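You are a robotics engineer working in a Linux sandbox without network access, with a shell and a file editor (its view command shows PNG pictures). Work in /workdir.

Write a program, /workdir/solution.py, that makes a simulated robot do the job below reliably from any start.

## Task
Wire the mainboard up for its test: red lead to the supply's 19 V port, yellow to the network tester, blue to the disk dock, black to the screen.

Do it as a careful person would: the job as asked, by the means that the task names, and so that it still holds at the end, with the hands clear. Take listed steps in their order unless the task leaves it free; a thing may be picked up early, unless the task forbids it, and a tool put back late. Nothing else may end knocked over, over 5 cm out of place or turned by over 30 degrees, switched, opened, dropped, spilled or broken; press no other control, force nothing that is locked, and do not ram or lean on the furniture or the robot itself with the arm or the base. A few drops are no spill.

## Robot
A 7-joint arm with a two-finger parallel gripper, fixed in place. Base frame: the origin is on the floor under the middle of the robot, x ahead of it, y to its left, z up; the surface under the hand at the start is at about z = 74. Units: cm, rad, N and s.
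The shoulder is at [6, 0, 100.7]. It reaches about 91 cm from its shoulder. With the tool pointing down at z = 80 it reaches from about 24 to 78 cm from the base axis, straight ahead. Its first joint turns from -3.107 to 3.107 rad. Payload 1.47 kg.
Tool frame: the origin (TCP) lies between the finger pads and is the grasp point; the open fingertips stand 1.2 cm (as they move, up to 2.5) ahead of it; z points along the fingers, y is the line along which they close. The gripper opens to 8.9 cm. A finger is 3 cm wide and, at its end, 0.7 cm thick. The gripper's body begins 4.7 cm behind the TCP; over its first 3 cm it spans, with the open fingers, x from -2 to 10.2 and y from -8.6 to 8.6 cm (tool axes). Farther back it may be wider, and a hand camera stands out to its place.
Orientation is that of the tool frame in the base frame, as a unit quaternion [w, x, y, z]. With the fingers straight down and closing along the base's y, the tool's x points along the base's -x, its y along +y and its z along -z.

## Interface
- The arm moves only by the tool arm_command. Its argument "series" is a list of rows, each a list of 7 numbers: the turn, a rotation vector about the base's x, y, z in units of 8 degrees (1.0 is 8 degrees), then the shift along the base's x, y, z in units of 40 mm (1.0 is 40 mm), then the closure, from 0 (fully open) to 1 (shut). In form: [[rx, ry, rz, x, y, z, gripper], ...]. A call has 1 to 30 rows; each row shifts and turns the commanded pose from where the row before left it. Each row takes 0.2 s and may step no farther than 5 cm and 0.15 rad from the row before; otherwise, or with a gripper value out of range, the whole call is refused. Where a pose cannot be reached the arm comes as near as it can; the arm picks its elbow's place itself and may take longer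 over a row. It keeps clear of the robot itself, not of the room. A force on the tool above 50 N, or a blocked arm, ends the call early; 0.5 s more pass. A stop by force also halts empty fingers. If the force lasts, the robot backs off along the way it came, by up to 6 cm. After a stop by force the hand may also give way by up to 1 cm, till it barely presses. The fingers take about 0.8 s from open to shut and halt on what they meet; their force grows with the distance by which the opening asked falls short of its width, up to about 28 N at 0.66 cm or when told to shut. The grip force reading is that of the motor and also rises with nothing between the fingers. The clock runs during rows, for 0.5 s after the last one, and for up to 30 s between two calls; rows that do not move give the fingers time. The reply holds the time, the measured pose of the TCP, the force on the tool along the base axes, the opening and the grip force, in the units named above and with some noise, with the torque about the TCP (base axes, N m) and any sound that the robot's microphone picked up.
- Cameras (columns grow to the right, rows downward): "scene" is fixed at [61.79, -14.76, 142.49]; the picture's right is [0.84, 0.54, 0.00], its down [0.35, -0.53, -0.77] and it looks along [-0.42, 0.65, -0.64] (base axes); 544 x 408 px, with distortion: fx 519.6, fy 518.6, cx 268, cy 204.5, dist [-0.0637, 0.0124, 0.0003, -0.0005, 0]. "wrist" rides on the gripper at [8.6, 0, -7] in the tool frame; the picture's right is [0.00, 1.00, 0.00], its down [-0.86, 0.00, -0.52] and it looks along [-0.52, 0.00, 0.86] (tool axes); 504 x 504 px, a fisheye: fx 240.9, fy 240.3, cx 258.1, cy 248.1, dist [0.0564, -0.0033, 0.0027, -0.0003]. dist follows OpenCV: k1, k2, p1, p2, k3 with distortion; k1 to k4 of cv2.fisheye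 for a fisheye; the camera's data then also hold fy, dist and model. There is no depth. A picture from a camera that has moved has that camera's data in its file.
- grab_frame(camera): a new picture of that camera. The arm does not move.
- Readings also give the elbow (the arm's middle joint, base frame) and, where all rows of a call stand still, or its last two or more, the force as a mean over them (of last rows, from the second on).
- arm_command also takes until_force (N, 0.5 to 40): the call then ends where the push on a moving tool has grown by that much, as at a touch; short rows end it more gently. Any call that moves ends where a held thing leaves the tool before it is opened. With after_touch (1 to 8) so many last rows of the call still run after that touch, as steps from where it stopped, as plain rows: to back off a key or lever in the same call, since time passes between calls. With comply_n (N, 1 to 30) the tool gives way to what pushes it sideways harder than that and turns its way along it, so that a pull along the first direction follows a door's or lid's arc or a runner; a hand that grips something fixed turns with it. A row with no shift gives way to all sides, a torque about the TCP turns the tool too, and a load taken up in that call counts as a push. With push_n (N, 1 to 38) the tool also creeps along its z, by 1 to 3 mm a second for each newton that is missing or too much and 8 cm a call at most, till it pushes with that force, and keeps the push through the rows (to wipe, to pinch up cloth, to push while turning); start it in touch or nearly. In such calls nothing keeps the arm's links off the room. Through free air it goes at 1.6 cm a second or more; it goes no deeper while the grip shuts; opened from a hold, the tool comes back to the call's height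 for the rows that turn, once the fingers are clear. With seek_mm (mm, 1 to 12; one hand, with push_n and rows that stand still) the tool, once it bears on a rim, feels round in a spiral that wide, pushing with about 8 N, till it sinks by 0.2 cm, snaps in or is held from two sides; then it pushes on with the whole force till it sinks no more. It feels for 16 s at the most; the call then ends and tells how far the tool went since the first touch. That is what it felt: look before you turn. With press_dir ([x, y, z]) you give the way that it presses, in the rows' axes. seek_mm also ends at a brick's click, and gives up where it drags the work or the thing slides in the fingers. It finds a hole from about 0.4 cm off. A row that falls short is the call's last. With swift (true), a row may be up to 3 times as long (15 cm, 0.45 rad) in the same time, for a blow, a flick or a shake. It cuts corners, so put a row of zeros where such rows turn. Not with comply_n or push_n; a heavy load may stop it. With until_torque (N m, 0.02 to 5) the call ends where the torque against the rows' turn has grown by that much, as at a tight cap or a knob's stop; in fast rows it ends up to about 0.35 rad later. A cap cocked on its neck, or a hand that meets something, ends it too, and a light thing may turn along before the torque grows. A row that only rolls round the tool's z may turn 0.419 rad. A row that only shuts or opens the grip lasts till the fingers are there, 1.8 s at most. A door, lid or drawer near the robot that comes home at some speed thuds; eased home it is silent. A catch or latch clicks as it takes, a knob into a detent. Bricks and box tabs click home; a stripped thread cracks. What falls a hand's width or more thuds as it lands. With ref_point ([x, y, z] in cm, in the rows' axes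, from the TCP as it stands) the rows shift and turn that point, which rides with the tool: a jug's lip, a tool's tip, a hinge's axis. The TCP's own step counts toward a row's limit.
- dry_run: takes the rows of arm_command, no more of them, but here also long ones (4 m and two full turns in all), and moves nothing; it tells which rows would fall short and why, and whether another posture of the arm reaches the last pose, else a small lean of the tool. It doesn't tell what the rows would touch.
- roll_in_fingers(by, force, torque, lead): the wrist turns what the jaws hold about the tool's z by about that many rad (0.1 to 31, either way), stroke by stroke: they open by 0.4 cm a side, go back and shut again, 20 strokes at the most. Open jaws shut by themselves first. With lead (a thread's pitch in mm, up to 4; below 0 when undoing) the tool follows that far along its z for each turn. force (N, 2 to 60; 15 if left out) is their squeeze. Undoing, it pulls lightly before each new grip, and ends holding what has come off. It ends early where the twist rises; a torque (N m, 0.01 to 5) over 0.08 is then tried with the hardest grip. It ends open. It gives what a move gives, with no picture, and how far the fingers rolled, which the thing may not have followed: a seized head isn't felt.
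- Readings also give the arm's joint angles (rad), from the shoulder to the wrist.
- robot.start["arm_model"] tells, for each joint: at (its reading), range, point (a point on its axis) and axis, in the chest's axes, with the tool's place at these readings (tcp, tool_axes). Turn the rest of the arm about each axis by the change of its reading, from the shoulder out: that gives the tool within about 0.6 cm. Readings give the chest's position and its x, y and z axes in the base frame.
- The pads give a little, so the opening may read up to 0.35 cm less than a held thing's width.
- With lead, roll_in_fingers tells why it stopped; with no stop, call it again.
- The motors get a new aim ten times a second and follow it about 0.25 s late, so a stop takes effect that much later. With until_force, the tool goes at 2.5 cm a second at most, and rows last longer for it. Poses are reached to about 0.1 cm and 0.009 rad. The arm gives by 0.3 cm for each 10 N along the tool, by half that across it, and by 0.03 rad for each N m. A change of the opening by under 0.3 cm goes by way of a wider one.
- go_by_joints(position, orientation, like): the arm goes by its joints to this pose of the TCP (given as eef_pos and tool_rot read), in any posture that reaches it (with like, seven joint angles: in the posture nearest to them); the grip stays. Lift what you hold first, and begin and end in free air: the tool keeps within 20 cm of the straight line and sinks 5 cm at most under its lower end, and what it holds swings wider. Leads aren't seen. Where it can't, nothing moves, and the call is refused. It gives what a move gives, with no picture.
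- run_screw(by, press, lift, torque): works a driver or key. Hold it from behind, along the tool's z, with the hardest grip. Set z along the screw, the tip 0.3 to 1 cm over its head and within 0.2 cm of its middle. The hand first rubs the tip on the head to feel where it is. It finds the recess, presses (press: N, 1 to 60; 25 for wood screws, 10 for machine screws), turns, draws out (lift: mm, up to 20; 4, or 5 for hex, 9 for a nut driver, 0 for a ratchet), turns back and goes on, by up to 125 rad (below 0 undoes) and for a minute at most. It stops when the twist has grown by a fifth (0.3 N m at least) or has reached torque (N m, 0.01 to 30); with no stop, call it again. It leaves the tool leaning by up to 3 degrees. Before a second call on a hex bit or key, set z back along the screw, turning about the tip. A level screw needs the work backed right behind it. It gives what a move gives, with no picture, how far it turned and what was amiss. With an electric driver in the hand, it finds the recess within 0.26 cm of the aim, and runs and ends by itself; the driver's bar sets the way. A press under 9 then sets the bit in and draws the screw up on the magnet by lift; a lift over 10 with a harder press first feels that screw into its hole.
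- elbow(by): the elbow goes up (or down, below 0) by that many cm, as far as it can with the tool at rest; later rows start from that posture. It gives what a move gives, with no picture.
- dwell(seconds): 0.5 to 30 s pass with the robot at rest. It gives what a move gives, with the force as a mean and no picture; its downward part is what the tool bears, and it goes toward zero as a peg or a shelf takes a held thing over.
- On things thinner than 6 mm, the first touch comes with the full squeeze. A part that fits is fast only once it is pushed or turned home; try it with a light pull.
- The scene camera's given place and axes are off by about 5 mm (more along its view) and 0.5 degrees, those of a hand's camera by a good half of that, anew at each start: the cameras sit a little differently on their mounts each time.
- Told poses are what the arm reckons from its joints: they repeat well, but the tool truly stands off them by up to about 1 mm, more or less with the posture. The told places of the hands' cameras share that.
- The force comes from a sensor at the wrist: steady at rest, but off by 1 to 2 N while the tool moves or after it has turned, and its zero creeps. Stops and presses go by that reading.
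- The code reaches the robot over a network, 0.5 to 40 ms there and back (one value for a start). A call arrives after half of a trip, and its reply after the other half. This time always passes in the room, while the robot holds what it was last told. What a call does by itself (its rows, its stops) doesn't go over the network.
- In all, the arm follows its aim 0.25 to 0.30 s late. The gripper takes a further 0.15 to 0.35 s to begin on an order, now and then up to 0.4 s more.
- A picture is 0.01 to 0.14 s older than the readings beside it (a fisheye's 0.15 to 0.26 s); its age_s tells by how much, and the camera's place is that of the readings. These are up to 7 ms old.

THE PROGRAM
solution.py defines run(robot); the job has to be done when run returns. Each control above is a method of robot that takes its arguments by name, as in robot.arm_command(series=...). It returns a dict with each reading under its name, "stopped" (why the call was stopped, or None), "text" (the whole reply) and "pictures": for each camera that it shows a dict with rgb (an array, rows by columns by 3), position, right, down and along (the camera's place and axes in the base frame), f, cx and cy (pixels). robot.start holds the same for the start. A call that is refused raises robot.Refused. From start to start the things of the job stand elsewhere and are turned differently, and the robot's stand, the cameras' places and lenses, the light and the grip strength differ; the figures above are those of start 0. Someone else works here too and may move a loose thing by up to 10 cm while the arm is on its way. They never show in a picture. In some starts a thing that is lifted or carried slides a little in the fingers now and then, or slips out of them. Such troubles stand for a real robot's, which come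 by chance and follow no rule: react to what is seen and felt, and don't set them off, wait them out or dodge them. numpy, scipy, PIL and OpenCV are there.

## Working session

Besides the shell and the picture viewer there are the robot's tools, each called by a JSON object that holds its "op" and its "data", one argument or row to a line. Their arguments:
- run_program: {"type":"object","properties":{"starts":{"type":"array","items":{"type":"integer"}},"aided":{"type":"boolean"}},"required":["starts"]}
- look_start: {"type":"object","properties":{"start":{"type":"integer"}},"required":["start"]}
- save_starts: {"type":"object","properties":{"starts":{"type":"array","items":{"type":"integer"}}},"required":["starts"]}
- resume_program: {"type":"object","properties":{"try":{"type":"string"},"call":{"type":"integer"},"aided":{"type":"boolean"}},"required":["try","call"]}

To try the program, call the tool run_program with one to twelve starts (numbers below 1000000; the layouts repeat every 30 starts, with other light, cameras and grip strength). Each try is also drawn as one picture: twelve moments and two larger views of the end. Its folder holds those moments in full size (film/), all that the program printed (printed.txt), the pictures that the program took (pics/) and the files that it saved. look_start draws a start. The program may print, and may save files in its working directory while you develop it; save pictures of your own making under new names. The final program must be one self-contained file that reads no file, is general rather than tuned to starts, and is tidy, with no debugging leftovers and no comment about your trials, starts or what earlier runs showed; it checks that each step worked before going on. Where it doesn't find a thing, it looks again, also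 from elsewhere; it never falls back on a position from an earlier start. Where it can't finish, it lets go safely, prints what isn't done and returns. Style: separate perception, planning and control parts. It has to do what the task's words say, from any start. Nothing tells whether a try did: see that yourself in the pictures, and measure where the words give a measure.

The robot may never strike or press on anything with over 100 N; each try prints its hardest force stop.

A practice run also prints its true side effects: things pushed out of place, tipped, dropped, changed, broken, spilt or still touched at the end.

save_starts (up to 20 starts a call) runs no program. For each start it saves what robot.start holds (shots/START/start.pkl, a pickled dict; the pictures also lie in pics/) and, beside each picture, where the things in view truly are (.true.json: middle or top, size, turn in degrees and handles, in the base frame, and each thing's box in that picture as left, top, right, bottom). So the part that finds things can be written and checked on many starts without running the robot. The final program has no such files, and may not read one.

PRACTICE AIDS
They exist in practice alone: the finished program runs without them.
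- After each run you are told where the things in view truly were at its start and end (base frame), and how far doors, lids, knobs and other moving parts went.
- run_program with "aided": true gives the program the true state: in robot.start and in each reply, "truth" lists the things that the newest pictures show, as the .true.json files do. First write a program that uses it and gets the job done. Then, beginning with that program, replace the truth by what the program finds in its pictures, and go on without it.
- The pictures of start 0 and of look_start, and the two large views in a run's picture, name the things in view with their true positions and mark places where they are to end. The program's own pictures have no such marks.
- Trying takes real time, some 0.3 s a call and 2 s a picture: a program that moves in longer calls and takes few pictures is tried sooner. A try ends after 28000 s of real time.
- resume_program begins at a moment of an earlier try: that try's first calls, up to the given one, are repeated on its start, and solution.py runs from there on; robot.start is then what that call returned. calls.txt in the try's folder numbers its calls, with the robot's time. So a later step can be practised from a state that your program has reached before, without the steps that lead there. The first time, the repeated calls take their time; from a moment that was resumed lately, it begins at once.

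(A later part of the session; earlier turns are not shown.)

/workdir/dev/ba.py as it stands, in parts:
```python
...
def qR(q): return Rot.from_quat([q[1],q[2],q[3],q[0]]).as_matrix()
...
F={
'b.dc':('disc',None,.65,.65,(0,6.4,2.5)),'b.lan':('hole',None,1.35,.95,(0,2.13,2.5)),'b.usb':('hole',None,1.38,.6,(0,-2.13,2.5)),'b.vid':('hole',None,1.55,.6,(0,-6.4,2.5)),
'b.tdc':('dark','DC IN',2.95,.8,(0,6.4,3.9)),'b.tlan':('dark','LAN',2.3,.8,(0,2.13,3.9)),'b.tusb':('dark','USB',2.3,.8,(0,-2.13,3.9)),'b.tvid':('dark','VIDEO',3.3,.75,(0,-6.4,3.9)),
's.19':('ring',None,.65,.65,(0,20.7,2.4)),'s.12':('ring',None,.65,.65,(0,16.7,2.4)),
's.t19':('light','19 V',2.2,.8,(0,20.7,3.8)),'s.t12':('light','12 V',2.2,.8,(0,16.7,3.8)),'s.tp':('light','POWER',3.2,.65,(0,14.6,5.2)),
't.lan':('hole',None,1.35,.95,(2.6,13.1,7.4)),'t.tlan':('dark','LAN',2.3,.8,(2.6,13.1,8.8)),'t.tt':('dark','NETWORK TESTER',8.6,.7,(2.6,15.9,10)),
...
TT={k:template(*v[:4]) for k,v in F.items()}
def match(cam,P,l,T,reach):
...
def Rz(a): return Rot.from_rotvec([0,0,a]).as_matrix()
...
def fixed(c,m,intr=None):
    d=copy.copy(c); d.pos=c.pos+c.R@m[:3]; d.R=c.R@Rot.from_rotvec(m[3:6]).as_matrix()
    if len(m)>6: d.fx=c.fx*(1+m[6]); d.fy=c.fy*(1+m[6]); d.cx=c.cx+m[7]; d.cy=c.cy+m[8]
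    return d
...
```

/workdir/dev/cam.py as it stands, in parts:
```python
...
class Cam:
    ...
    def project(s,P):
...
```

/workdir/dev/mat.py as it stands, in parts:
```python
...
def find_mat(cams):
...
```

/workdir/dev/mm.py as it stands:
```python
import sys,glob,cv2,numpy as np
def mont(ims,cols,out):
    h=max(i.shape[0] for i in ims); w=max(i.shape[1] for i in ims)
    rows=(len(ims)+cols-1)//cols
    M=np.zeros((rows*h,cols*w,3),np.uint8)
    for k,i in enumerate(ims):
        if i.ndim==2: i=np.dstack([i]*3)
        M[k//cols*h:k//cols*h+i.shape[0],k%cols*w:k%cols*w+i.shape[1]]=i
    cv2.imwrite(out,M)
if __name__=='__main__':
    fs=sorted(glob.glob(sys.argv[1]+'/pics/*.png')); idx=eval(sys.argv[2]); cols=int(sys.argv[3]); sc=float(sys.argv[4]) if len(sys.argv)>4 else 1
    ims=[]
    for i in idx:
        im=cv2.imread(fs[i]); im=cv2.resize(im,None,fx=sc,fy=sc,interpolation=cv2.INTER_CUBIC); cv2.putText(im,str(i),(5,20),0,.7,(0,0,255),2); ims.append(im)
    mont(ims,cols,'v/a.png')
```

View /workdir/v/a.png

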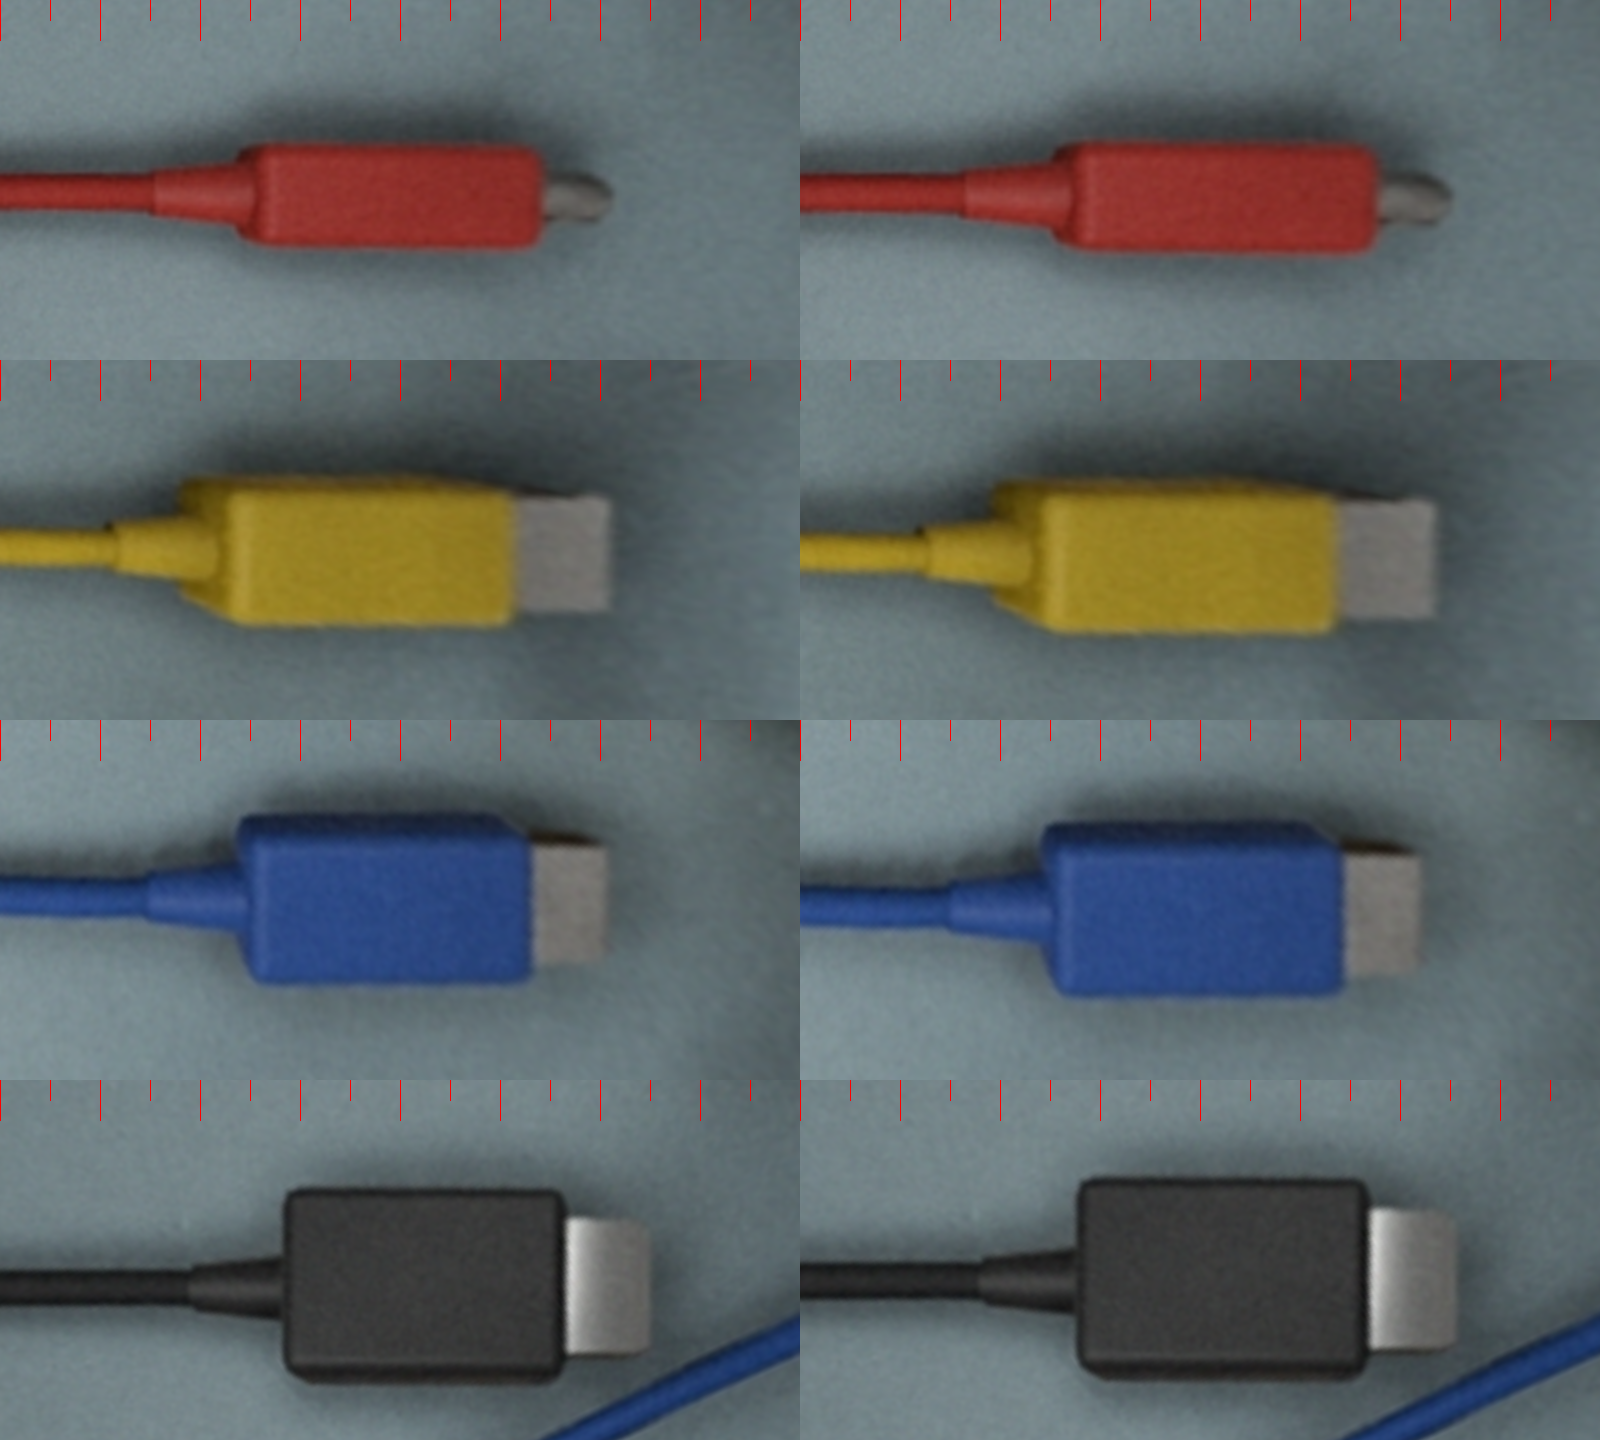

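```bash
cd /workdir; mkdir -p parts; cat > parts/00_head.py <<'E'
"""Wires the mainboard up: each of the four leads goes from the board to its device."""
from collections import namedtuple

import cv2
import numpy as np
from scipy.optimize import least_squares
from scipy.spatial.transform import Rotation

# ======================================================================================
# Geometry (cm, rad)
# ======================================================================================

X, Y, Z = np.eye(3)


def turn(vector):
    return cv2.Rodrigues(np.asarray(vector, float))[0]


def turn_vector(matrix):
    return Rotation.from_matrix(matrix).as_rotvec()


def wrap(angle):
    return (angle + np.pi) % (2 * np.pi) - np.pi


def unit(vectors):
    return vectors / (np.linalg.norm(vectors, axis=-1, keepdims=True) + 1e-12)


class Pose:
    """A place p and axes R; `a @ b` chains poses, `a(points)` maps points to the parent."""

    def __init__(self, p=(0, 0, 0), R=np.eye(3)):
        self.p, self.R = np.array(p, float), np.array(R, float)

    def __matmul__(self, other):
        return Pose(self(other.p), self.R @ other.R)

    def __call__(self, points):
        return np.asarray(points, float) @ self.R.T + self.p

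    def inverse(self):
        return Pose(-self.p @ self.R, self.R.T)

    def shifted(self, by):
        return Pose(self.p + by, self.R)

    @property
    def heading(self):
        return np.arctan2(self.R[1, 0], self.R[0, 0])


def level(p, heading):
    return Pose(p, turn(heading * Z))


def hand_pose(p, heading, lean=0.0):
    """Fingers down and leaning towards `heading`, the hand camera behind them."""
    return Pose(p, turn(heading * Z) @ turn((np.pi - lean) * Y))


def between(a, b, share):
    return Pose(a.p + share * (b.p - a.p), turn(share * turn_vector(b.R @ a.R.T)) @ a.R)


E
cat > parts/40_kin.py <<'E'
class Kinematics:
    """Chooses postures: with the camera behind the fingers the wrist works near its stops."""

    def __init__(self, start):
        model = start["arm_model"]
        chest = Pose(start["chest position"], np.array(start["chest axes"]).T)
        self.at = np.array(model["at"])
        self.low, self.high = np.array(model["range"]).T
        self.points = chest(model["point"])
        self.axes = unit(np.array(model["axis"]) @ chest.R.T)
        self.tool = chest @ Pose(model["tcp"], np.array(model["tool_axes"]).T)

    def forward(self, joints):
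        R, p = np.eye(3), np.zeros(3)
        points, axes = [], []
        for point, axis, angle in zip(self.points, self.axes, joints - self.at):
            points.append(R @ point + p)
            axes.append(R @ axis)
            R = R @ turn(axis * angle)
            p = points[-1] - R @ point
        tool = Pose(p, R) @ self.tool
        return tool, np.hstack([np.cross(axes, tool.p - np.array(points)) / 30, axes]).T

    def follow(self, joints, goal, steps):
        """Least joint motion towards the goal; also gives the error that is left."""
        for _ in range(steps):
            tool, jacobian = self.forward(joints)
            error = np.r_[(goal.p - tool.p) / 30, turn_vector(goal.R @ tool.R.T)]
            size = np.linalg.norm(error)
            if size < 2e-3:
                break
            step = np.linalg.solve(jacobian @ jacobian.T + 1e-3 * np.eye(6), error)
            joints = joints + jacobian.T @ step * min(1, 0.6 / size)
        return joints, size

    def strain(self, joints):
        room = np.minimum(joints - self.low, self.high - joints)
        return 12 * np.maximum(0.08 - room, 0).sum() + 0.6 * abs(joints[2]) + abs(joints[4])

    def posture(self, route, now):
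        """The joints at route[0] from which the whole route is easiest, and their strain."""
        reach = route[0].p - self.points[0]
        bearing = np.arctan2(reach[1], reach[0])
        roll = wrap(bearing - route[0].heading)
        path = [between(a, b, share) for a, b in zip(route, route[1:]) for share in (1 / 3, 2 / 3, 1)]
        options = []
        for swing in (0, 0.3, -0.3, 0.6, -0.6, 0.9, -0.9, 1.2, -1.2):
            seed = np.array([bearing + swing, 0.3 + 0.4 * abs(swing), -swing, 2.0, 0, 0.8, roll])
            first, error = self.follow(seed, route[0], 20)
            track = [first]
            for pose in path:
                track.append(self.follow(track[-1], pose, 3)[0])
            for lap in (0, 2 * np.pi, -2 * np.pi):
                lapped = np.array(track) + np.r_[np.zeros(6), lap]
                strain = max(map(self.strain, lapped)) + 0.3 * self.strain(lapped[-1]) + 50 * error
                options.append((strain + 0.05 * abs(lapped[0][6] - now[6]), lapped[0]))
        strain, joints = min(options, key=lambda option: option[0])
        return np.clip(joints, self.low, self.high), strain


E
cat > parts/60_arm.py <<'E'
# ======================================================================================
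# Control
# ======================================================================================


class Arm:
    """Moves the tool in straight lines and keeps the latest readings."""

    def __init__(self, robot):
        self.robot = robot
        self.kinematics = Kinematics(robot.start)
        self.note(robot.start)
        self.aim = self.pose
        self.opening = self.width

    def note(self, reply):
        w, x, y, z = reply["tool_rot"]
        self.pose = Pose(reply["eef_pos"], Rotation.from_quat([x, y, z, w]).as_matrix())
        self.force = np.array(reply.get("mean force", reply["ft_force"]), float)
        self.width = reply["width"]
        self.joints = np.array(reply["joint angles"])
        self.stopped = reply["stopped"]
        self.text = reply["text"]

    def move(self, goal, speed=15.0, rest=0, opening=None, **options):
        """Goes to the goal at `speed` cm/s, then stands `rest` rows. False if it was stopped."""
        if opening is not None:
            self.opening = opening
        closure = float(np.clip(1 - self.opening / FULL_OPENING, 0, 1))
        shift, twist = goal.p - self.aim.p, turn_vector(goal.R @ self.aim.R.T)
        count = int(np.ceil(max(np.linalg.norm(shift) / (0.2 * speed), np.linalg.norm(twist) / 0.12) - 1e-6))
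        step = np.r_[twist / np.radians(8), shift / 4] / max(count, 1)
        rows = [step.tolist() + [closure]] * count + [[0.0] * 6 + [closure]] * rest
        for first in range(0, len(rows), 30):
            self.note(self.robot.arm_command(series=rows[first:first + 30], **options))
            if self.stopped:
                self.aim = self.pose
                return False
        self.aim = goal
        return True

    def shift(self, by, **options):
        return self.move(self.aim.shifted(by), **options)

    def grip(self, opening, rest=3):
        self.move(self.aim, rest=rest, opening=opening)

    def take_posture(self, pose, joints):
        x, y, z, w = Rotation.from_matrix(pose.R).as_quat().tolist()
        self.note(self.robot.go_by_joints(position=pose.p.tolist(), orientation=[w, x, y, z], like=joints.tolist()))
        self.aim = self.pose if self.stopped else pose


E
cat > dev/rec.py <<'E'

# ---- development recorder
import pickle as _pk, time as _tm, traceback as _tb
_LOG=open('log.txt','w')
np.set_printoptions(suppress=True,precision=3,linewidth=200)
_REC=[]
def log(*a):
    print(f'[{len(_REC)}]',*[round(float(x),3) if isinstance(x,(float,np.floating)) else x for x in a],file=_LOG,flush=True)
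_NOTES=[]
def keep(tag,**k):
    _NOTES.append((len(_REC),tag,{a:((b.p,b.R) if isinstance(b,Pose) else b) for a,b in k.items()}))
class _Rob:
    def __init__(s,r): s._r=r; s.start=r.start; s.Refused=r.Refused
    def __getattr__(s,n):
        def f(**k):
            try: o=getattr(s._r,n)(**k)
            except s._r.Refused as e:
                log('REFUSED',n,str(e)); raise
            _REC.append((n,k,{a:b for a,b in o.items() if a!='pictures'}))
            if 'eef_pos' in o:
                known=('clock','eef_pos','tool_rot','ft_force','mean force','moment','width','grasp_force','joint angles','elbow','chest','joints allow')
                ex=[l for l in o['text'].split('\n') if not l.startswith(known)]
                d=np.array(k['series'])[:,3:6].sum(0)*4 if 'series' in k else np.zeros(3)
                Q=turn(-np.pi/4*Z)
                log('   .',n[:3],'t',o['clock'],'d',(Q@d).round(2),'p',(Q@o['eef_pos']).round(2),'F',(Q@o.get('mean force',o['ft_force'])).round(1),'M',(Q@o['moment']).round(2),'w',o['width'],'q3,7',o['joint angles'][2],o['joint angles'][6],{a:b for a,b in k.items() if a in('until_force','push_n','seek_mm','comply_n')} or '',' | '.join(ex))
            return o
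        return f
_run=run
def run(robot):
    try: _run(_Rob(robot))
    except Exception:
        log(_tb.format_exc()); raise
    finally:
        log('cpu',_tm.process_time())
        _pk.dump(({a:b for a,b in robot.start.items() if a!='pictures'},_REC,_NOTES),open('rec.pkl','wb'))
E
cat > dev/exp1.py <<'E'
FULL_OPENING=8.9
def run(robot):
    a=Arm(robot)
    s,c,yaw=find_mat([Cam(p) for p in robot.start['pictures'].values()])
    B=level(c,yaw)@Pose([6.3,0,0])
    shot=lambda: robot.grab_frame(camera='wrist')
    def post(route):
        q,s=a.kinematics.posture(route,a.joints); log('posture',q,s); a.take_posture(route[0],q); log(a.joints)
    views=[B@hand_pose([-9,y,z],np.radians(h),l)@Pose(R=turn(r*X)) for y,z,h,l,r in ((16,14,0,.3,0),(12,12,-30,.3,0),(4,16,-15,0,0),(0,11,0,.5,0),(0,12,-20,.3,.35),(0,12,-20,.3,-.35),(-12,14,-25,.3,0),(10,12,25,.2,0))]
    top=B@hand_pose([-14,0,22],-.3,-.1)
    post([top]+views[:4]); a.grip(8.9,2); r=shot()
    for v in views: a.move(v,rest=2); shot()
    plugs=[t for t in r['truth'] if 'plug' in t['name']]
    for t in plugs[::2]:
        h=np.radians(t['yaw']+90); P=level(t['centre'],h); W,H,L=t['size']
        g=hand_pose(P([-L/2+4-1.9,0,0]),h); g.p[2]=76.55
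        a.move(Pose(B([-14,0,18]),a.aim.R))
        post([g.shifted(12*Z),g,B@hand_pose([-6,0,5],0)])
        a.move(g.shifted(2.5*Z),opening=W+1.1,rest=2); shot()
        a.move(g.shifted(.5*Z),speed=5)
        a.move(g.shifted(-.5*Z),speed=.6,until_force=3); a.grip(W+1.1,2); shot()
        a.shift(.15*Z,rest=2); shot()
        a.grip(0,5); shot()
        a.shift(2*Z,rest=2,speed=4); shot()
        for d in (.02,.03,.05,-.05,-.03,-.02):
            a.shift(B.R@[0,d,d],rest=2); r=shot(); log(B.inverse()(r['pictures']['wrist']['position']))
        a.shift(-2*Z,speed=4); a.grip(W+1.1); a.shift(8*Z)
E
cat dev/cam.py dev/mat.py parts/00_head.py parts/40_kin.py parts/60_arm.py dev/exp1.py dev/rec.py > solution.py
```

```text
(no output)
```

{"op": "run_program", "data": {
  "starts": [0,7,14],
  "aided": true
}}

```text
start 0: the program ran to its end; ended at 125 s after 135 calls; force stops 0; side effects: none; picture: runs/005_start0/film.png
truly, at the start (base frame, cm): red lead middle [14.6, 46.2, 74.3]; red plug middle [20.3, 56.0, 74.5], turned -46.0 degrees; red plug middle [24.6, 51.5, 74.5], turned -46.0 degrees; yellow lead middle [25.1, 38.6, 74.3]; yellow plug middle [28.5, 49.6, 74.6], turned -33.0 degrees; yellow plug middle [33.7, 46.3, 74.6], turned -33.0 degrees; blue lead middle [37.6, 30.3, 74.2]; blue plug middle [36.0, 41.5, 74.4], turned -8.0 degrees; blue plug middle [42.1, 40.7, 74.4], turned -8.0 degrees; black lead middle [29.5, 22.9, 74.3]; black plug middle [32.7, 33.8, 74.5], turned -33.0 degrees; black plug middle [38.6, 29.8, 74.6], turned -35.0 degrees; red tape gun middle [8.0, 70.1, 76.9], turned 55.0 degrees
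truly, at the end (base frame, cm): red lead middle [14.6, 46.2, 74.3]; red plug middle [20.3, 56.0, 74.5], turned -46.0 degrees; red plug middle [24.6, 51.5, 74.5], turned -46.0 degrees; yellow lead middle [25.1, 38.6, 74.3]; yellow plug middle [28.5, 49.7, 74.6], turned -33.0 degrees; yellow plug middle [33.7, 46.3, 74.6], turned -33.0 degrees; blue lead middle [37.6, 30.3, 74.2]; blue plug middle [36.0, 41.5, 74.4], turned -9.0 degrees; blue plug middle [42.1, 40.7, 74.4], turned -8.0 degrees; black lead middle [29.5, 22.8, 74.3]; black plug middle [32.7, 33.8, 74.5], turned -33.0 degrees; black plug middle [38.5, 29.8, 74.6], turned -36.0 degrees
truly, parts that move: brown carton right wall turns from 90 (shut) to 0 (open) degrees: 2 at the start, 2 to 2 on the way, 2 at the end; brown carton right bottom flap turns from 90 (shut) to 0 (open) degrees: -0 at the start, -0 to -0 on the way, -0 at the end; brown carton right top flap turns from 90 (shut) to 0 (open) degrees: -0 at the start, -0 to -0 on the way, -0 at the end

start 7: the program ran to its end; ended at 135 s after 135 calls; force stops 0; side effects: none; picture: runs/005_start7/film.png
truly, at the start (base frame, cm): red lead middle [22.2, 46.3, 74.3]; red plug middle [29.1, 55.3, 74.5], turned -54.0 degrees; red plug middle [32.7, 50.3, 74.5], turned -54.0 degrees; yellow lead middle [30.5, 37.4, 74.3]; yellow plug middle [37.8, 46.4, 74.6], turned -55.0 degrees; yellow plug middle [41.3, 41.3, 74.6], turned -55.0 degrees; blue lead middle [45.4, 33.6, 74.2]; blue plug middle [50.0, 43.9, 74.4], turned -40.0 degrees; blue plug middle [54.8, 40.0, 74.4], turned -40.0 degrees; black lead middle [45.5, 22.5, 74.3]; black plug middle [55.2, 28.4, 74.5], turned -75.0 degrees; black plug middle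 [56.8, 22.4, 74.5], turned -75.0 degrees
truly, at the end (base frame, cm): red lead middle [22.1, 46.3, 74.3]; red plug middle [29.0, 55.4, 74.5], turned -54.0 degrees; yellow lead middle [30.4, 37.5, 74.3]; yellow plug middle [37.7, 46.5, 74.6], turned -55.0 degrees; yellow plug middle [41.3, 41.3, 74.6], turned -55.0 degrees; blue lead middle [45.4, 33.6, 74.2]; blue plug middle [50.0, 44.0, 74.4], turned -40.0 degrees; blue plug middle [54.8, 40.0, 74.4], turned -40.0 degrees; black lead middle [45.5, 22.6, 74.3]; black plug middle [55.1, 28.5, 74.6], turned -75.0 degrees; black plug middle [56.8, 22.4, 74.5], turned -75.0 degrees
truly, parts that move: brown carton right wall turns from 90 (shut) to 0 (open) degrees: 2 at the start, 2 to 2 on the way, 2 at the end; brown carton right bottom flap turns from 90 (shut) to 0 (open) degrees: -0 at the start, -0 to -0 on the way, -0 at the end; brown carton right top flap turns from 90 (shut) to 0 (open) degrees: -0 at the start, -0 to -0 on the way, -0 at the end

start 14: the program ran to its end; ended at 130 s after 135 calls; force stops 0; side effects: none; picture: runs/005_start14/film.png
truly, at the start (base frame, cm): red lead middle [13.9, 45.3, 74.3]; red plug middle [17.1, 56.2, 74.5], turned -33.0 degrees; red plug middle [22.3, 52.8, 74.5], turned -33.0 degrees; yellow lead middle [24.3, 41.5, 74.3]; yellow plug middle [30.6, 51.1, 74.6], turned -49.0 degrees; yellow plug middle [34.7, 46.5, 74.6], turned -49.0 degrees; blue lead middle [34.8, 28.0, 74.2]; blue plug middle [37.5, 39.0, 74.4], turned -30.0 degrees; blue plug middle [42.9, 36.0, 74.4], turned -30.0 degrees; black lead middle [44.4, 25.8, 74.3]; black plug middle [49.0, 36.1, 74.5], turned -39.0 degrees; black plug middle [53.8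, 32.2, 74.5], turned -39.0 degrees; red tape gun middle [8.0, 70.1, 76.9], turned 55.0 degrees
truly, at the end (base frame, cm): red lead middle [13.8, 45.3, 74.3]; red plug middle [17.0, 56.2, 74.6], turned -33.0 degrees; red plug middle [22.3, 52.8, 74.5], turned -33.0 degrees; yellow lead middle [24.3, 41.5, 74.3]; yellow plug middle [30.5, 51.1, 74.6], turned -49.0 degrees; yellow plug middle [34.7, 46.5, 74.6], turned -49.0 degrees; blue lead middle [34.8, 28.0, 74.2]; blue plug middle [37.5, 39.0, 74.4], turned -30.0 degrees; blue plug middle [42.9, 36.0, 74.4], turned -30.0 degrees; black lead middle [44.4, 25.7, 74.3]; black plug middle [49.0, 36.1, 74.5], turned -39.0 degrees; black plug middle [53.8, 32.2, 74.5], turned -39.0 degrees; orange cloth middle [86.6, 24.1, 76.5], its own corners [[76.2, 24.6, 75.6], [85.3, 24.7, 74.1], [95.6, 27.1, 74.3], [79.0, 28.1, 76.2]], 18% lying open
truly, parts that move: brown carton right wall turns from 90 (shut) to 0 (open) degrees: 2 at the start, 2 to 2 on the way, 2 at the end; brown carton right bottom flap turns from 90 (shut) to 0 (open) degrees: -0 at the start, -0 to -0 on the way, -0 at the end; brown carton right top flap turns from 90 (shut) to 0 (open) degrees: -0 at the start, -0 to -0 on the way, -0 at the end
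```

```bash
cd /workdir; sed -n '1,2p;12,36p' runs/005_start7/log.txt | cut -c1-230; grep -h "until\|posture" runs/005_start0/log.txt | cut -c1-150;  tail -1 runs/005_start7/log.txt; cat > dev/z.py <<'E'
import sys; sys.path.insert(0,'dev')
import cv2,numpy as np,glob
from mm import mont
def crop(run,i,x,y,w,h,k=6):
    im=cv2.imread(f'{run}/pics/{i:03d}_wrist.png')[y:y+h,x:x+w]
    im=(255*(im/255.)**.7).astype('u1')
    im=cv2.resize(im,None,fx=k,fy=k,interpolation=cv2.INTER_CUBIC); cv2.putText(im,str(i),(5,20),0,.6,(0,0,255),2); return im
if __name__=='__main__':
    mont([crop(sys.argv[1],i,*eval(sys.argv[3])) for i in eval(sys.argv[2])],int(sys.argv[4]),'v/a.png')
E
python3 dev/z.py runs/005_start7 "[30,59,88,117,32,61,90,119]" "218,255,80,100,4" 4
```

```text
[0] posture [ 0.807  0.262  0.007  1.713  0.032  1.261 -2.825] 0.473
[1]    . go_ t 2.3 d [0. 0. 0.] p [56.63 -2.18 96.02] F [ 0.6 -0.2  0.1] M [0.03 0.07 0.01] w 8.88 q3,7 -0.021 -2.831  
[18]    . arm t 20.6 d [-0. 22. -2.] p [61.62  7.81 85.99] F [ 0.3  0.1 -0.2] M [0.01 0.07 0.03] w 8.88 q3,7 0.803 -3.06  
[20]    . arm t 22.2 d [ -5. -10.   6.] p [56.67 -2.28 92.09] F [0.4 0.4 0.1] M [-0.06  0.06  0.02] w 8.88 q3,7 1.478 -3.063  
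[20] posture [ 0.8    0.543  0.472  1.602 -0.272  1.062 -2.422] 0.822
[21]    . go_ t 24.5 d [0. 0. 0.] p [59.3  18.61 88.55] F [ 0.4 -0.3  0.3] M [0.06 0.06 0.  ] w 8.88 q3,7 0.463 -2.429  
[21] [ 0.808  0.541  0.463  1.602 -0.265  1.061 -2.429]
[22]    . arm t 26.3 d [ 0.   0.  -9.5] p [59.26 18.56 79.04] F [ 0.7 -0.1 -0.3] M [0.05 0.08 0.01] w 2.16 q3,7 0.422 -2.375  
[24]    . arm t 27.3 d [ 0.  0. -2.] p [59.29 18.59 77.  ] F [ 0.6 -0.1 -0.2] M [-0.    0.08  0.01] w 2.16 q3,7 0.412 -2.365  
[25]    . arm t 29.1 d [ 0.  0. -1.] p [59.31 18.6  76.57] F [-0.4  0.2  0.3] M [-0.05 -0.02  0.  ] w 2.16 q3,7 0.408 -2.361 {'until_force': 3} stopped in row 6: the force on the tool changed by as much as was asked; the commanded
[26]    . arm t 30.1 d [0. 0. 0.] p [59.31 18.63 76.57] F [-0.3  0.4  0.1] M [-0.08 -0.06  0.  ] w 2.16 q3,7 0.408 -2.361  
[28]    . arm t 31.3 d [0.   0.   0.15] p [59.33 18.6  76.69] F [-0.1  0.2 -0. ] M [-0.04  0.02  0.  ] w 2.16 q3,7 0.41 -2.361  
[30]    . arm t 33.5 d [0. 0. 0.] p [59.32 18.6  76.68] F [-0.2  0.1  0. ] M [ 0.   -0.01  0.  ] w 1.12 q3,7 0.41 -2.361  
[32]    . arm t 35.2 d [0. 0. 2.] p [59.28 18.54 78.75] F [-0.6  0.  -0.4] M [ 0.   -0.07  0.  ] w 1.12 q3,7 0.428 -2.372  
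[34]    . arm t 36.4 d [-0.    0.02  0.02] p [59.28 18.54 78.73] F [-0.7  0.  -0.4] M [-0.01 -0.1   0.  ] w 1.08 q3,7 0.428 -2.372  
[35] [-19.869  22.14   11.82 ]
[36]    . arm t 37.8 d [-0.    0.03  0.03] p [59.28 18.63 78.83] F [-0.5 -0.1 -0.3] M [ 0.04 -0.04  0.  ] w 1.08 q3,7 0.428 -2.37  
[37] [-19.905  22.246  11.91 ]
[38]    . arm t 39.0 d [-0.    0.05  0.05] p [59.28 18.63 78.83] F [-0.6 -0.  -0.4] M [ 0.01 -0.09  0.  ] w 1.08 q3,7 0.428 -2.37  
[39] [-19.905  22.246  11.91 ]
[40]    . arm t 40.2 d [ 0.   -0.05 -0.05] p [59.28 18.64 78.83] F [-0.4  0.  -0.4] M [ 0.03 -0.08  0.  ] w 1.08 q3,7 0.428 -2.37  
[41] [-19.898  22.253  11.91 ]
[42]    . arm t 41.4 d [ 0.   -0.03 -0.03] p [59.28 18.63 78.83] F [-0.3 -0.  -0.4] M [ 0.   -0.03  0.  ] w 1.08 q3,7 0.428 -2.37  
[43] [-19.898  22.239  11.91 ]
[44]    . arm t 42.6 d [ 0.   -0.02 -0.02] p [59.27 18.57 78.72] F [-0.   0.3 -0.1] M [-0.01  0.04  0.  ] w 1.08 q3,7 0.428 -2.37  
[45] [-19.919  22.175  11.82 ]
[46]    . arm t 43.9 d [ 0.  0. -2.] p [59.31 18.57 76.71] F [-0.5  0.2 -0.3] M [-0.01 -0.07  0.  ] w 1.08 q3,7 0.415 -2.36  
[0] posture [ 1.573  0.146 -0.614  1.899  0.138  1.215 -2.721] 0.702
[20] posture [ 1.325  0.425  0.     1.717  0.     0.999 -2.585] 0.099
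[25]    . arm t 30.9 d [ 0.  0. -1.] p [53.57 25.23 76.51] F [-0.4  0.1  0.6] M [-0.02 -0.02  0.  ] w 2.16 q3,7 0.051 -2.559 {'until_force': 3} stoppe
[49] posture [ 1.147  0.313  0.     1.882  0.     0.946 -2.99 ] 0.234
[54]    . arm t 55.3 d [ 0.  0. -1.] p [54.67 14.86 76.52] F [-0.1 -0.1  0.1] M [0. 0. 0.] w 2.49 q3,7 0.051 -2.958 {'until_force': 3} stopped in row 
[78] posture [ 1.702  0.313 -0.816  2.004  0.282  0.938  2.451] 1.667
[83]    . arm t 85.2 d [ 0.  0. -1.] p [54.52  3.68 76.52] F [-0.   0.1  0.3] M [-0.01  0.02  0.  ] w 2.63 q3,7 -0.6 2.327 {'until_force': 3} stopped 
[107] posture [ 1.56  -0.038 -0.656  2.326 -0.031  0.846  3.054] 2.406
[112]    . arm t 108.3 d [ 0.  0. -1.] p [46.71  0.68 76.87] F [-0.4  0.1  0.6] M [ 0.   -0.06 -0.01] w 3.08 q3,7 -0.37 2.901 {'until_force': 3} stopp
[135] cpu 1.505[ WARN:0@0.011] global loadsave.cpp:275 findDecoder imread_('runs/005_start7/pics/030_wrist.png'): can't open/read file: check file path/integrity
Traceback (most recent call last):
  File "/workdir/dev/z.py", line 9, in <module>
    mont([crop(sys.argv[1],i,*eval(sys.argv[3])) for i in eval(sys.argv[2])],int(sys.argv[4]),'v/a.png')
          ~~~~^^^^^^^^^^^^^^^^^^^^^^^^^^^^^^^^^^
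  File "/workdir/dev/z.py", line 5, in crop
    im=cv2.imread(f'{run}/pics/{i:03d}_wrist.png')[y:y+h,x:x+w]
       ~~~~~~~~~~~~~~~~~~~~~~~~~~~~~~~~~~~~~~~~~~~^^^^^^^^^^^^^
TypeError: 'NoneType' object is not subscriptable
```

View /workdir/v/a.png

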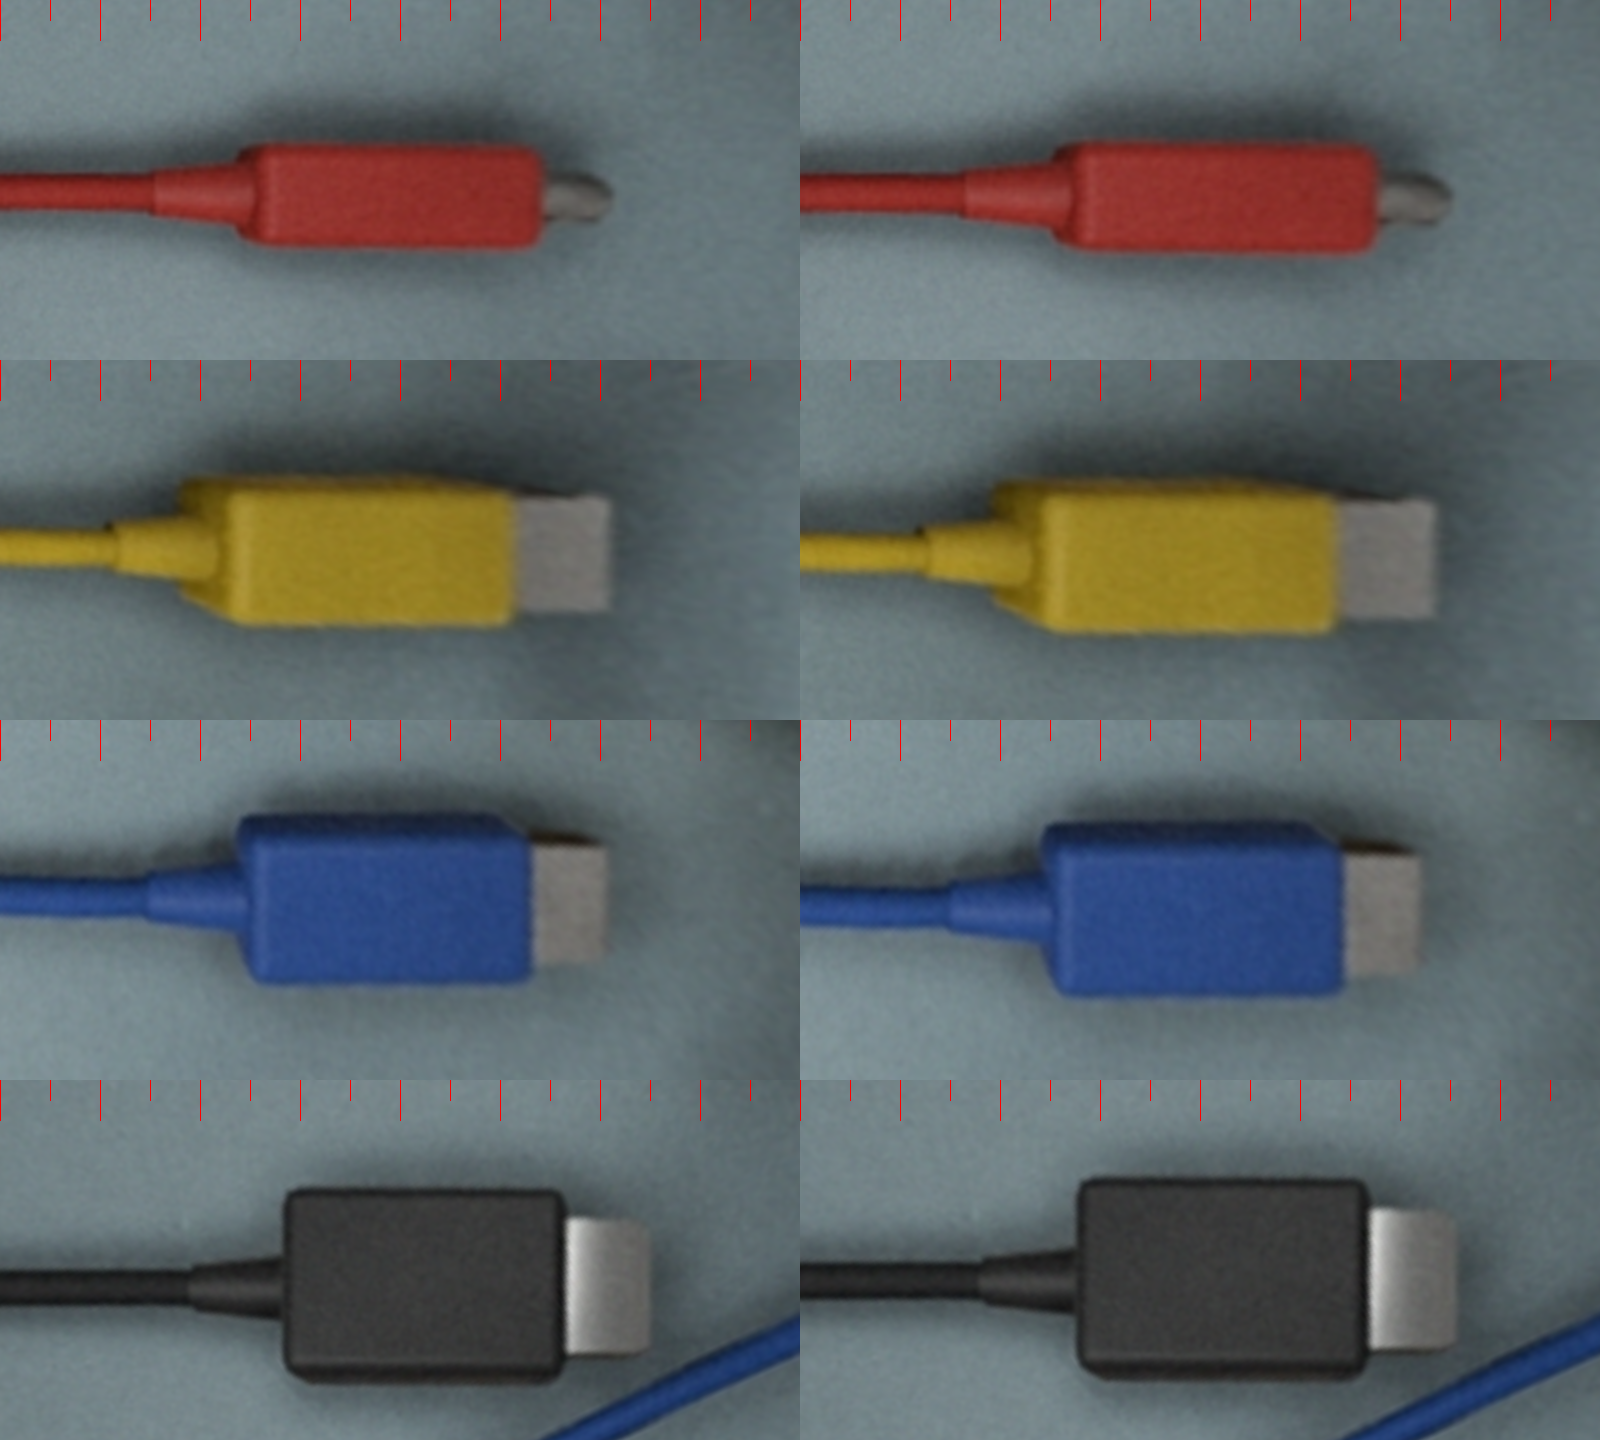

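```bash
cd /workdir; ls runs/005_start7/pics | grep png | tr '\n' ' ' | sed 's/_wrist.png//g'; cat > dev/t.py <<'E'
import pickle,numpy as np
np.set_printoptions(suppress=True,linewidth=150)
st,rec,_=pickle.load(open('runs/005_start7/rec.pkl','rb'))
print([i+1 for i,r in enumerate(rec) if r[0]=='grab_frame'])
print(rec[24][2]['text'][-400:], rec[24][2]['stopped'])
for a in (31,60,89):
  for n,k,o in rec[a:a+14]:
    if 'eef_pos' in o: print(o['eef_pos'],o['joint angles'],o['tool_rot'],o['grasp_force'])
q=np.array([o['joint angles'] for n,k,o in rec if 'eef_pos' in o])
for j in range(7):
    s=np.linspace(.0012,.004,200000); v=abs(np.exp(2j*np.pi*np.unique(q[:,j])[None]/s[:,None]).mean(1)); print(j,s[v.argmax()],v.max())
E
python3 dev/t.py
```

```text
000_scene.png 000 003 006 008 010 013 015 017 020 022 027 032 034 036 039 041 043 045 048 050 052 061 065 068 070 072 075 077 079 081 083 086 095 100 102 104 107 109 111 113 115 118 120 129 133 136 138 140 142 144 147 149 151 153 [3, 5, 7, 9, 11, 13, 15, 17, 19, 23, 27, 29, 31, 33, 35, 37, 39, 41, 43, 45, 52, 56, 58, 60, 62, 64, 66, 68, 70, 72, 74, 81, 85, 87, 89, 91, 93, 95, 97, 99, 101, 103, 110, 114, 116, 118, 120, 122, 124, 126, 128, 130, 132]
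t angles: [0.836, 0.728, 0.408, 1.672, -0.372, 0.822, -2.361]
elbow: [19.92, 18.51, 119.39]
joints allow a turn about the tool's z of: [6.109, -1.047]
chest position: [0.01, -0.0, 100.71]
chest axes: [[1.0, 0.0, 0.0], [0.0, 1.0, 0.0], [0.0, 0.0, 1.0]]
stopped in row 6: the force on the tool changed by as much as was asked; the commanded pose now lies on the row's line, as far along as the tool got stopped in row 6: the force on the tool changed by as much as was asked; the commanded pose now lies on the row's line, as far along as the tool got
[28.81, 55.03, 78.75] [0.824, 0.688, 0.428, 1.672, -0.356, 0.862, -2.372] [-0.001, -0.31, 0.951, -0.001] 27.9
[28.81, 55.03, 78.73] [0.824, 0.689, 0.428, 1.672, -0.356, 0.86, -2.372] [-0.001, -0.31, 0.951, -0.001] 28.0
[28.74, 55.09, 78.83] [0.824, 0.688, 0.428, 1.669, -0.356, 0.864, -2.37] [0.0, -0.31, 0.951, -0.001] 27.9
[28.74, 55.09, 78.83] [0.824, 0.689, 0.428, 1.669, -0.356, 0.864, -2.37] [-0.001, -0.31, 0.951, -0.001] 27.7
[28.74, 55.1, 78.83] [0.824, 0.689, 0.428, 1.669, -0.356, 0.864, -2.37] [0.0, -0.31, 0.951, -0.001] 27.9
[28.74, 55.09, 78.83] [0.824, 0.689, 0.428, 1.669, -0.356, 0.864, -2.37] [0.0, -0.31, 0.951, -0.001] 27.4
[28.78, 55.04, 78.72] [0.824, 0.689, 0.428, 1.672, -0.356, 0.862, -2.37] [-0.001, -0.31, 0.951, -0.001] 28.2
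[37.36, 46.06, 78.76] [0.714, 0.546, 0.284, 1.868, -0.211, 0.757, -2.637] [-0.001, -0.3, 0.954, 0.001] 27.5
[37.35, 46.06, 78.74] [0.714, 0.546, 0.284, 1.868, -0.211, 0.757, -2.637] [-0.001, -0.3, 0.954, 0.001] 28.0
[37.35, 46.06, 78.75] [0.714, 0.546, 0.284, 1.868, -0.211, 0.757, -2.637] [-0.001, -0.3, 0.954, 0.001] 27.6
[37.29, 46.15, 78.82] [0.716, 0.546, 0.286, 1.866, -0.211, 0.759, -2.635] [-0.001, -0.3, 0.954, 0.001] 27.5
[37.29, 46.14, 78.82] [0.716, 0.546, 0.284, 1.866, -0.211, 0.759, -2.635] [-0.001, -0.3, 0.954, 0.001] 27.1
[37.36, 46.08, 78.75] [0.714, 0.546, 0.284, 1.868, -0.211, 0.757, -2.637] [-0.001, -0.3, 0.954, 0.001] 27.9
[37.36, 46.08, 78.75] [0.714, 0.546, 0.284, 1.868, -0.211, 0.757, -2.637] [-0.001, -0.3, 0.954, 0.001] 27.8
[49.78, 43.59, 78.76] [1.094, 0.75, -0.396, 1.553, 0.34, 0.906, 2.852] [0.0, -0.423, 0.906, 0.0] 28.3
[49.78, 43.58, 78.75] [1.094, 0.75, -0.396, 1.555, 0.34, 0.906, 2.852] [0.0, -0.423, 0.906, 0.0] 28.5
[49.71, 43.68, 78.84] [1.096, 0.749, -0.396, 1.553, 0.339, 0.908, 2.854] [0.0, -0.423, 0.906, 0.0] 27.7
[49.7, 43.67, 78.83] [1.096, 0.749, -0.396, 1.553, 0.339, 0.908, 2.854] [0.0, -0.423, 0.906, 0.0] 28.2
[49.7, 43.67, 78.83] [1.096, 0.749, -0.396, 1.553, 0.339, 0.908, 2.854] [0.0, -0.423, 0.906, 0.0] 27.7
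[49.77, 43.61, 78.72] [1.094, 0.75, -0.396, 1.555, 0.34, 0.906, 2.852] [-0.001, -0.423, 0.906, 0.0] 27.8
[49.78, 43.61, 78.73] [1.094, 0.75, -0.396, 1.555, 0.34, 0.906, 2.852] [0.0, -0.423, 0.906, 0.0] 27.8
0 0.0023421677108385543 0.5958849783427452
1 0.002343385716928585 0.6159847449887987
2 0.0023419437097185487 0.5901329234818701
3 0.0017443507217536087 0.5403862523481282
4 0.0023396896984484924 0.5053459999379657
5 0.002342447712238561 0.517898905678682
6 0.0023407117035585175 0.6243896144750626
```

```bash
cd /workdir; cat > dev/ld.py <<'E'
import pickle,glob,json,cv2,numpy as np,os
def load(run):
    st,rec,notes=pickle.load(open(run+'/rec.pkl','rb'))
    fs=sorted((f for f in glob.glob(run+'/pics/*.png') if '/000_' not in f),key=lambda f:int(os.path.basename(f).split('_')[0]))
    shots={};last=st;k=0
    for i,(n,kw,o) in enumerate(rec):
        if 'eef_pos' in o: last=o
        if n=='grab_frame':
            shots[i+1]=dict(file=fs[k],arm=last,truth=o.get('truth'),camera=kw['camera']); k+=1
    return st,rec,notes,shots
def pic(f):
    d=json.load(open(f[:-3]+'json')); d['rgb']=cv2.imread(f)[:,:,::-1].copy(); return d
E
cat > dev/z.py <<'E'
import sys; sys.path.insert(0,'dev')
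from ld import *
from mm import mont
def crop(f,i,x=0,y=0,w=544,h=504,k=1):
    im=cv2.imread(f)[y:y+h,x:x+w]
    im=(255*(im/255.)**.75).astype('u1')
    im=cv2.resize(im,None,fx=k,fy=k,interpolation=cv2.INTER_CUBIC if k>=1 else cv2.INTER_AREA); cv2.putText(im,str(i),(5,20),0,.6,(0,0,255),2); return im
if __name__=='__main__':
    sh=load(sys.argv[1])[3]
    ids=[min(sh,key=lambda j:abs(j-i)) for i in eval(sys.argv[2])]
    mont([crop(sh[i]['file'],i,*eval(sys.argv[3])) for i in ids],int(sys.argv[4]),'v/a.png')
E
python3 dev/z.py runs/005_start7 "[31,60,89,118,33,62,91,120]" "218,255,80,90,4" 4
cat > dev/ba2.py <<'E'
import sys; sys.path.insert(0,'dev')
from ba import *
from ld import *
exec(open('dev/mat.py').read())
np.set_printoptions(suppress=True,linewidth=150)
X,_=pickle.load(open('dev/ba.pkl','rb')); X[:,2]-=.33; names=list(F)
fr=np.zeros((504,504),np.uint8); cv2.circle(fr,(258,248),275,1,-1); fr[395:]=0
P=np.array([(140,278),(170,278),(184,330),(165,395),(40,395),(85,345),(108,345)])
cv2.fillPoly(fr,[P,P*[-1,1]+[516,0]],0)
OUT={}
for s in (0,7,14):
    st,rec,_,sh=load(f'runs/005_start{s}')
    _,c,yaw=find_mat([Cam(pic(f'runs/005_start{s}/pics/000_{k}.png')) for k in('scene','wrist')])
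    for mode in ('cam','eef'):
      C=[]
      for i in range(5,20,2):
        cam=Cam(pic(sh[i]['file'])); cam.gray=cam.rgb.astype('f4').mean(-1); cam.free=fr; cam.arm=sh[i]['arm']; C.append(cam)
      Ms=[(qR(k.arm['tool_rot']).T@(k.pos-k.arm['eef_pos']),qR(k.arm['tool_rot']).T@k.R) for k in C]
      mp=np.mean([m[0] for m in Ms],0); mR=Rot.from_matrix([m[1] for m in Ms]).mean().as_matrix()
      if mode=='eef':
        for k in C: k.pos=k.arm['eef_pos']+k.R@mR.T@mp
      for NP in (10,13):
        p=np.r_[c+Rz(yaw)@[6.1,0,0],yaw,np.zeros(NP-4)]
        for it,reach in enumerate((1.2,.4,.25)):
            obs=[];B=Rz(p[3])
            for v,k in enumerate(C):
                cc=fixed(k,p[4:])
                for j,nm in enumerate(names):
                    if it==0 and not F[nm][1]: continue
                    m=match(cc,p[:3]+B@X[j],B[:,1],TT[nm],reach)
                    if m and m[1]>.55: obs.append((v,j,m[0]))
            res=lambda p:np.concatenate([fixed(C[v],p[4:]).project(p[:3]+Rz(p[3])@X[j])-uv for v,j,uv in obs]+[p[4:]*.01])
            p=least_squares(res,p,loss='soft_l1',f_scale=.4,x_scale='jac').x
        print(s,mode,len(obs),np.median(abs(res(p))).round(3),p.round(3),'mount',(mp+mR@p[4:7]).round(2))
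        if NP==10 and mode=='cam': OUT[s]=(p,mp,mR)
    print(np.std([m[0] for m in Ms],0))
pickle.dump(OUT,open('dev/ba2.pkl','wb'))
E
python3 dev/ba2.py
```

```text
0 cam 81 0.11 [40.841 50.878 74.239  0.783 -0.005  0.202  0.111  0.007  0.     0.002] mount [ 8.26 -0.05 -7.07]
0 cam 81 0.109 [40.848 50.868 74.241  0.784 -0.089  0.183  0.119  0.008 -0.01   0.002 -0.001 -3.302 -0.265] mount [ 8.27 -0.13 -7.05]
0 eef 81 0.147 [40.725 50.873 74.194  0.785  0.022  0.093  0.08   0.007  0.002  0.001] mount [ 8.37 -0.02 -7.04]
0 eef 81 0.142 [40.73  50.865 74.193  0.786 -0.034  0.09   0.06   0.006 -0.006  0.001  0.001 -2.236  0.05 ] mount [ 8.39 -0.08 -7.05]
[0.02056015 0.03030627 0.02566872]
7 cam 80 0.241 [51.332 47.292 74.244  0.782 -0.346  0.094  0.316  0.004 -0.005  0.001] mount [ 8.39 -0.24 -6.87]
7 cam 80 0.24 [51.365 47.265 74.247  0.783 -0.567  0.038  0.351  0.005 -0.031  0.001 -0.002 -8.08  -0.836] mount [ 8.42 -0.46 -6.81]
7 eef 80 0.211 [51.419 47.173 74.169  0.782 -0.478  0.039  0.363  0.003 -0.005  0.002] mount [ 8.41 -0.38 -6.8 ]
7 eef 80 0.232 [51.446 47.149 74.172  0.783 -0.677 -0.002  0.43   0.003 -0.029  0.002 -0.003 -7.512 -0.397] mount [ 8.41 -0.57 -6.72]
[0.03515911 0.02486371 0.02882673]
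14 cam 78 0.095 [40.593 50.944 74.217  0.786  0.217 -0.087  0.43  -0.003 -0.     0.002] mount [ 8.52  0.29 -6.68]
14 cam 78 0.077 [40.589 50.942 74.221  0.786  0.228 -0.114  0.55  -0.002  0.001  0.002 -0.005  0.447 -0.471] mount [ 8.48  0.3  -6.56]
14 eef 78 0.094 [40.628 50.943 74.125  0.786  0.166 -0.104  0.516 -0.002  0.001  0.002] mount [ 8.49  0.24 -6.6 ]
14 eef 78 0.089 [40.621 50.945 74.129  0.785  0.213 -0.115  0.604 -0.002  0.006  0.002 -0.004  1.694 -0.111] mount [ 8.45  0.28 -6.51]
[0.02661776 0.03297994 0.0170267 ]
```

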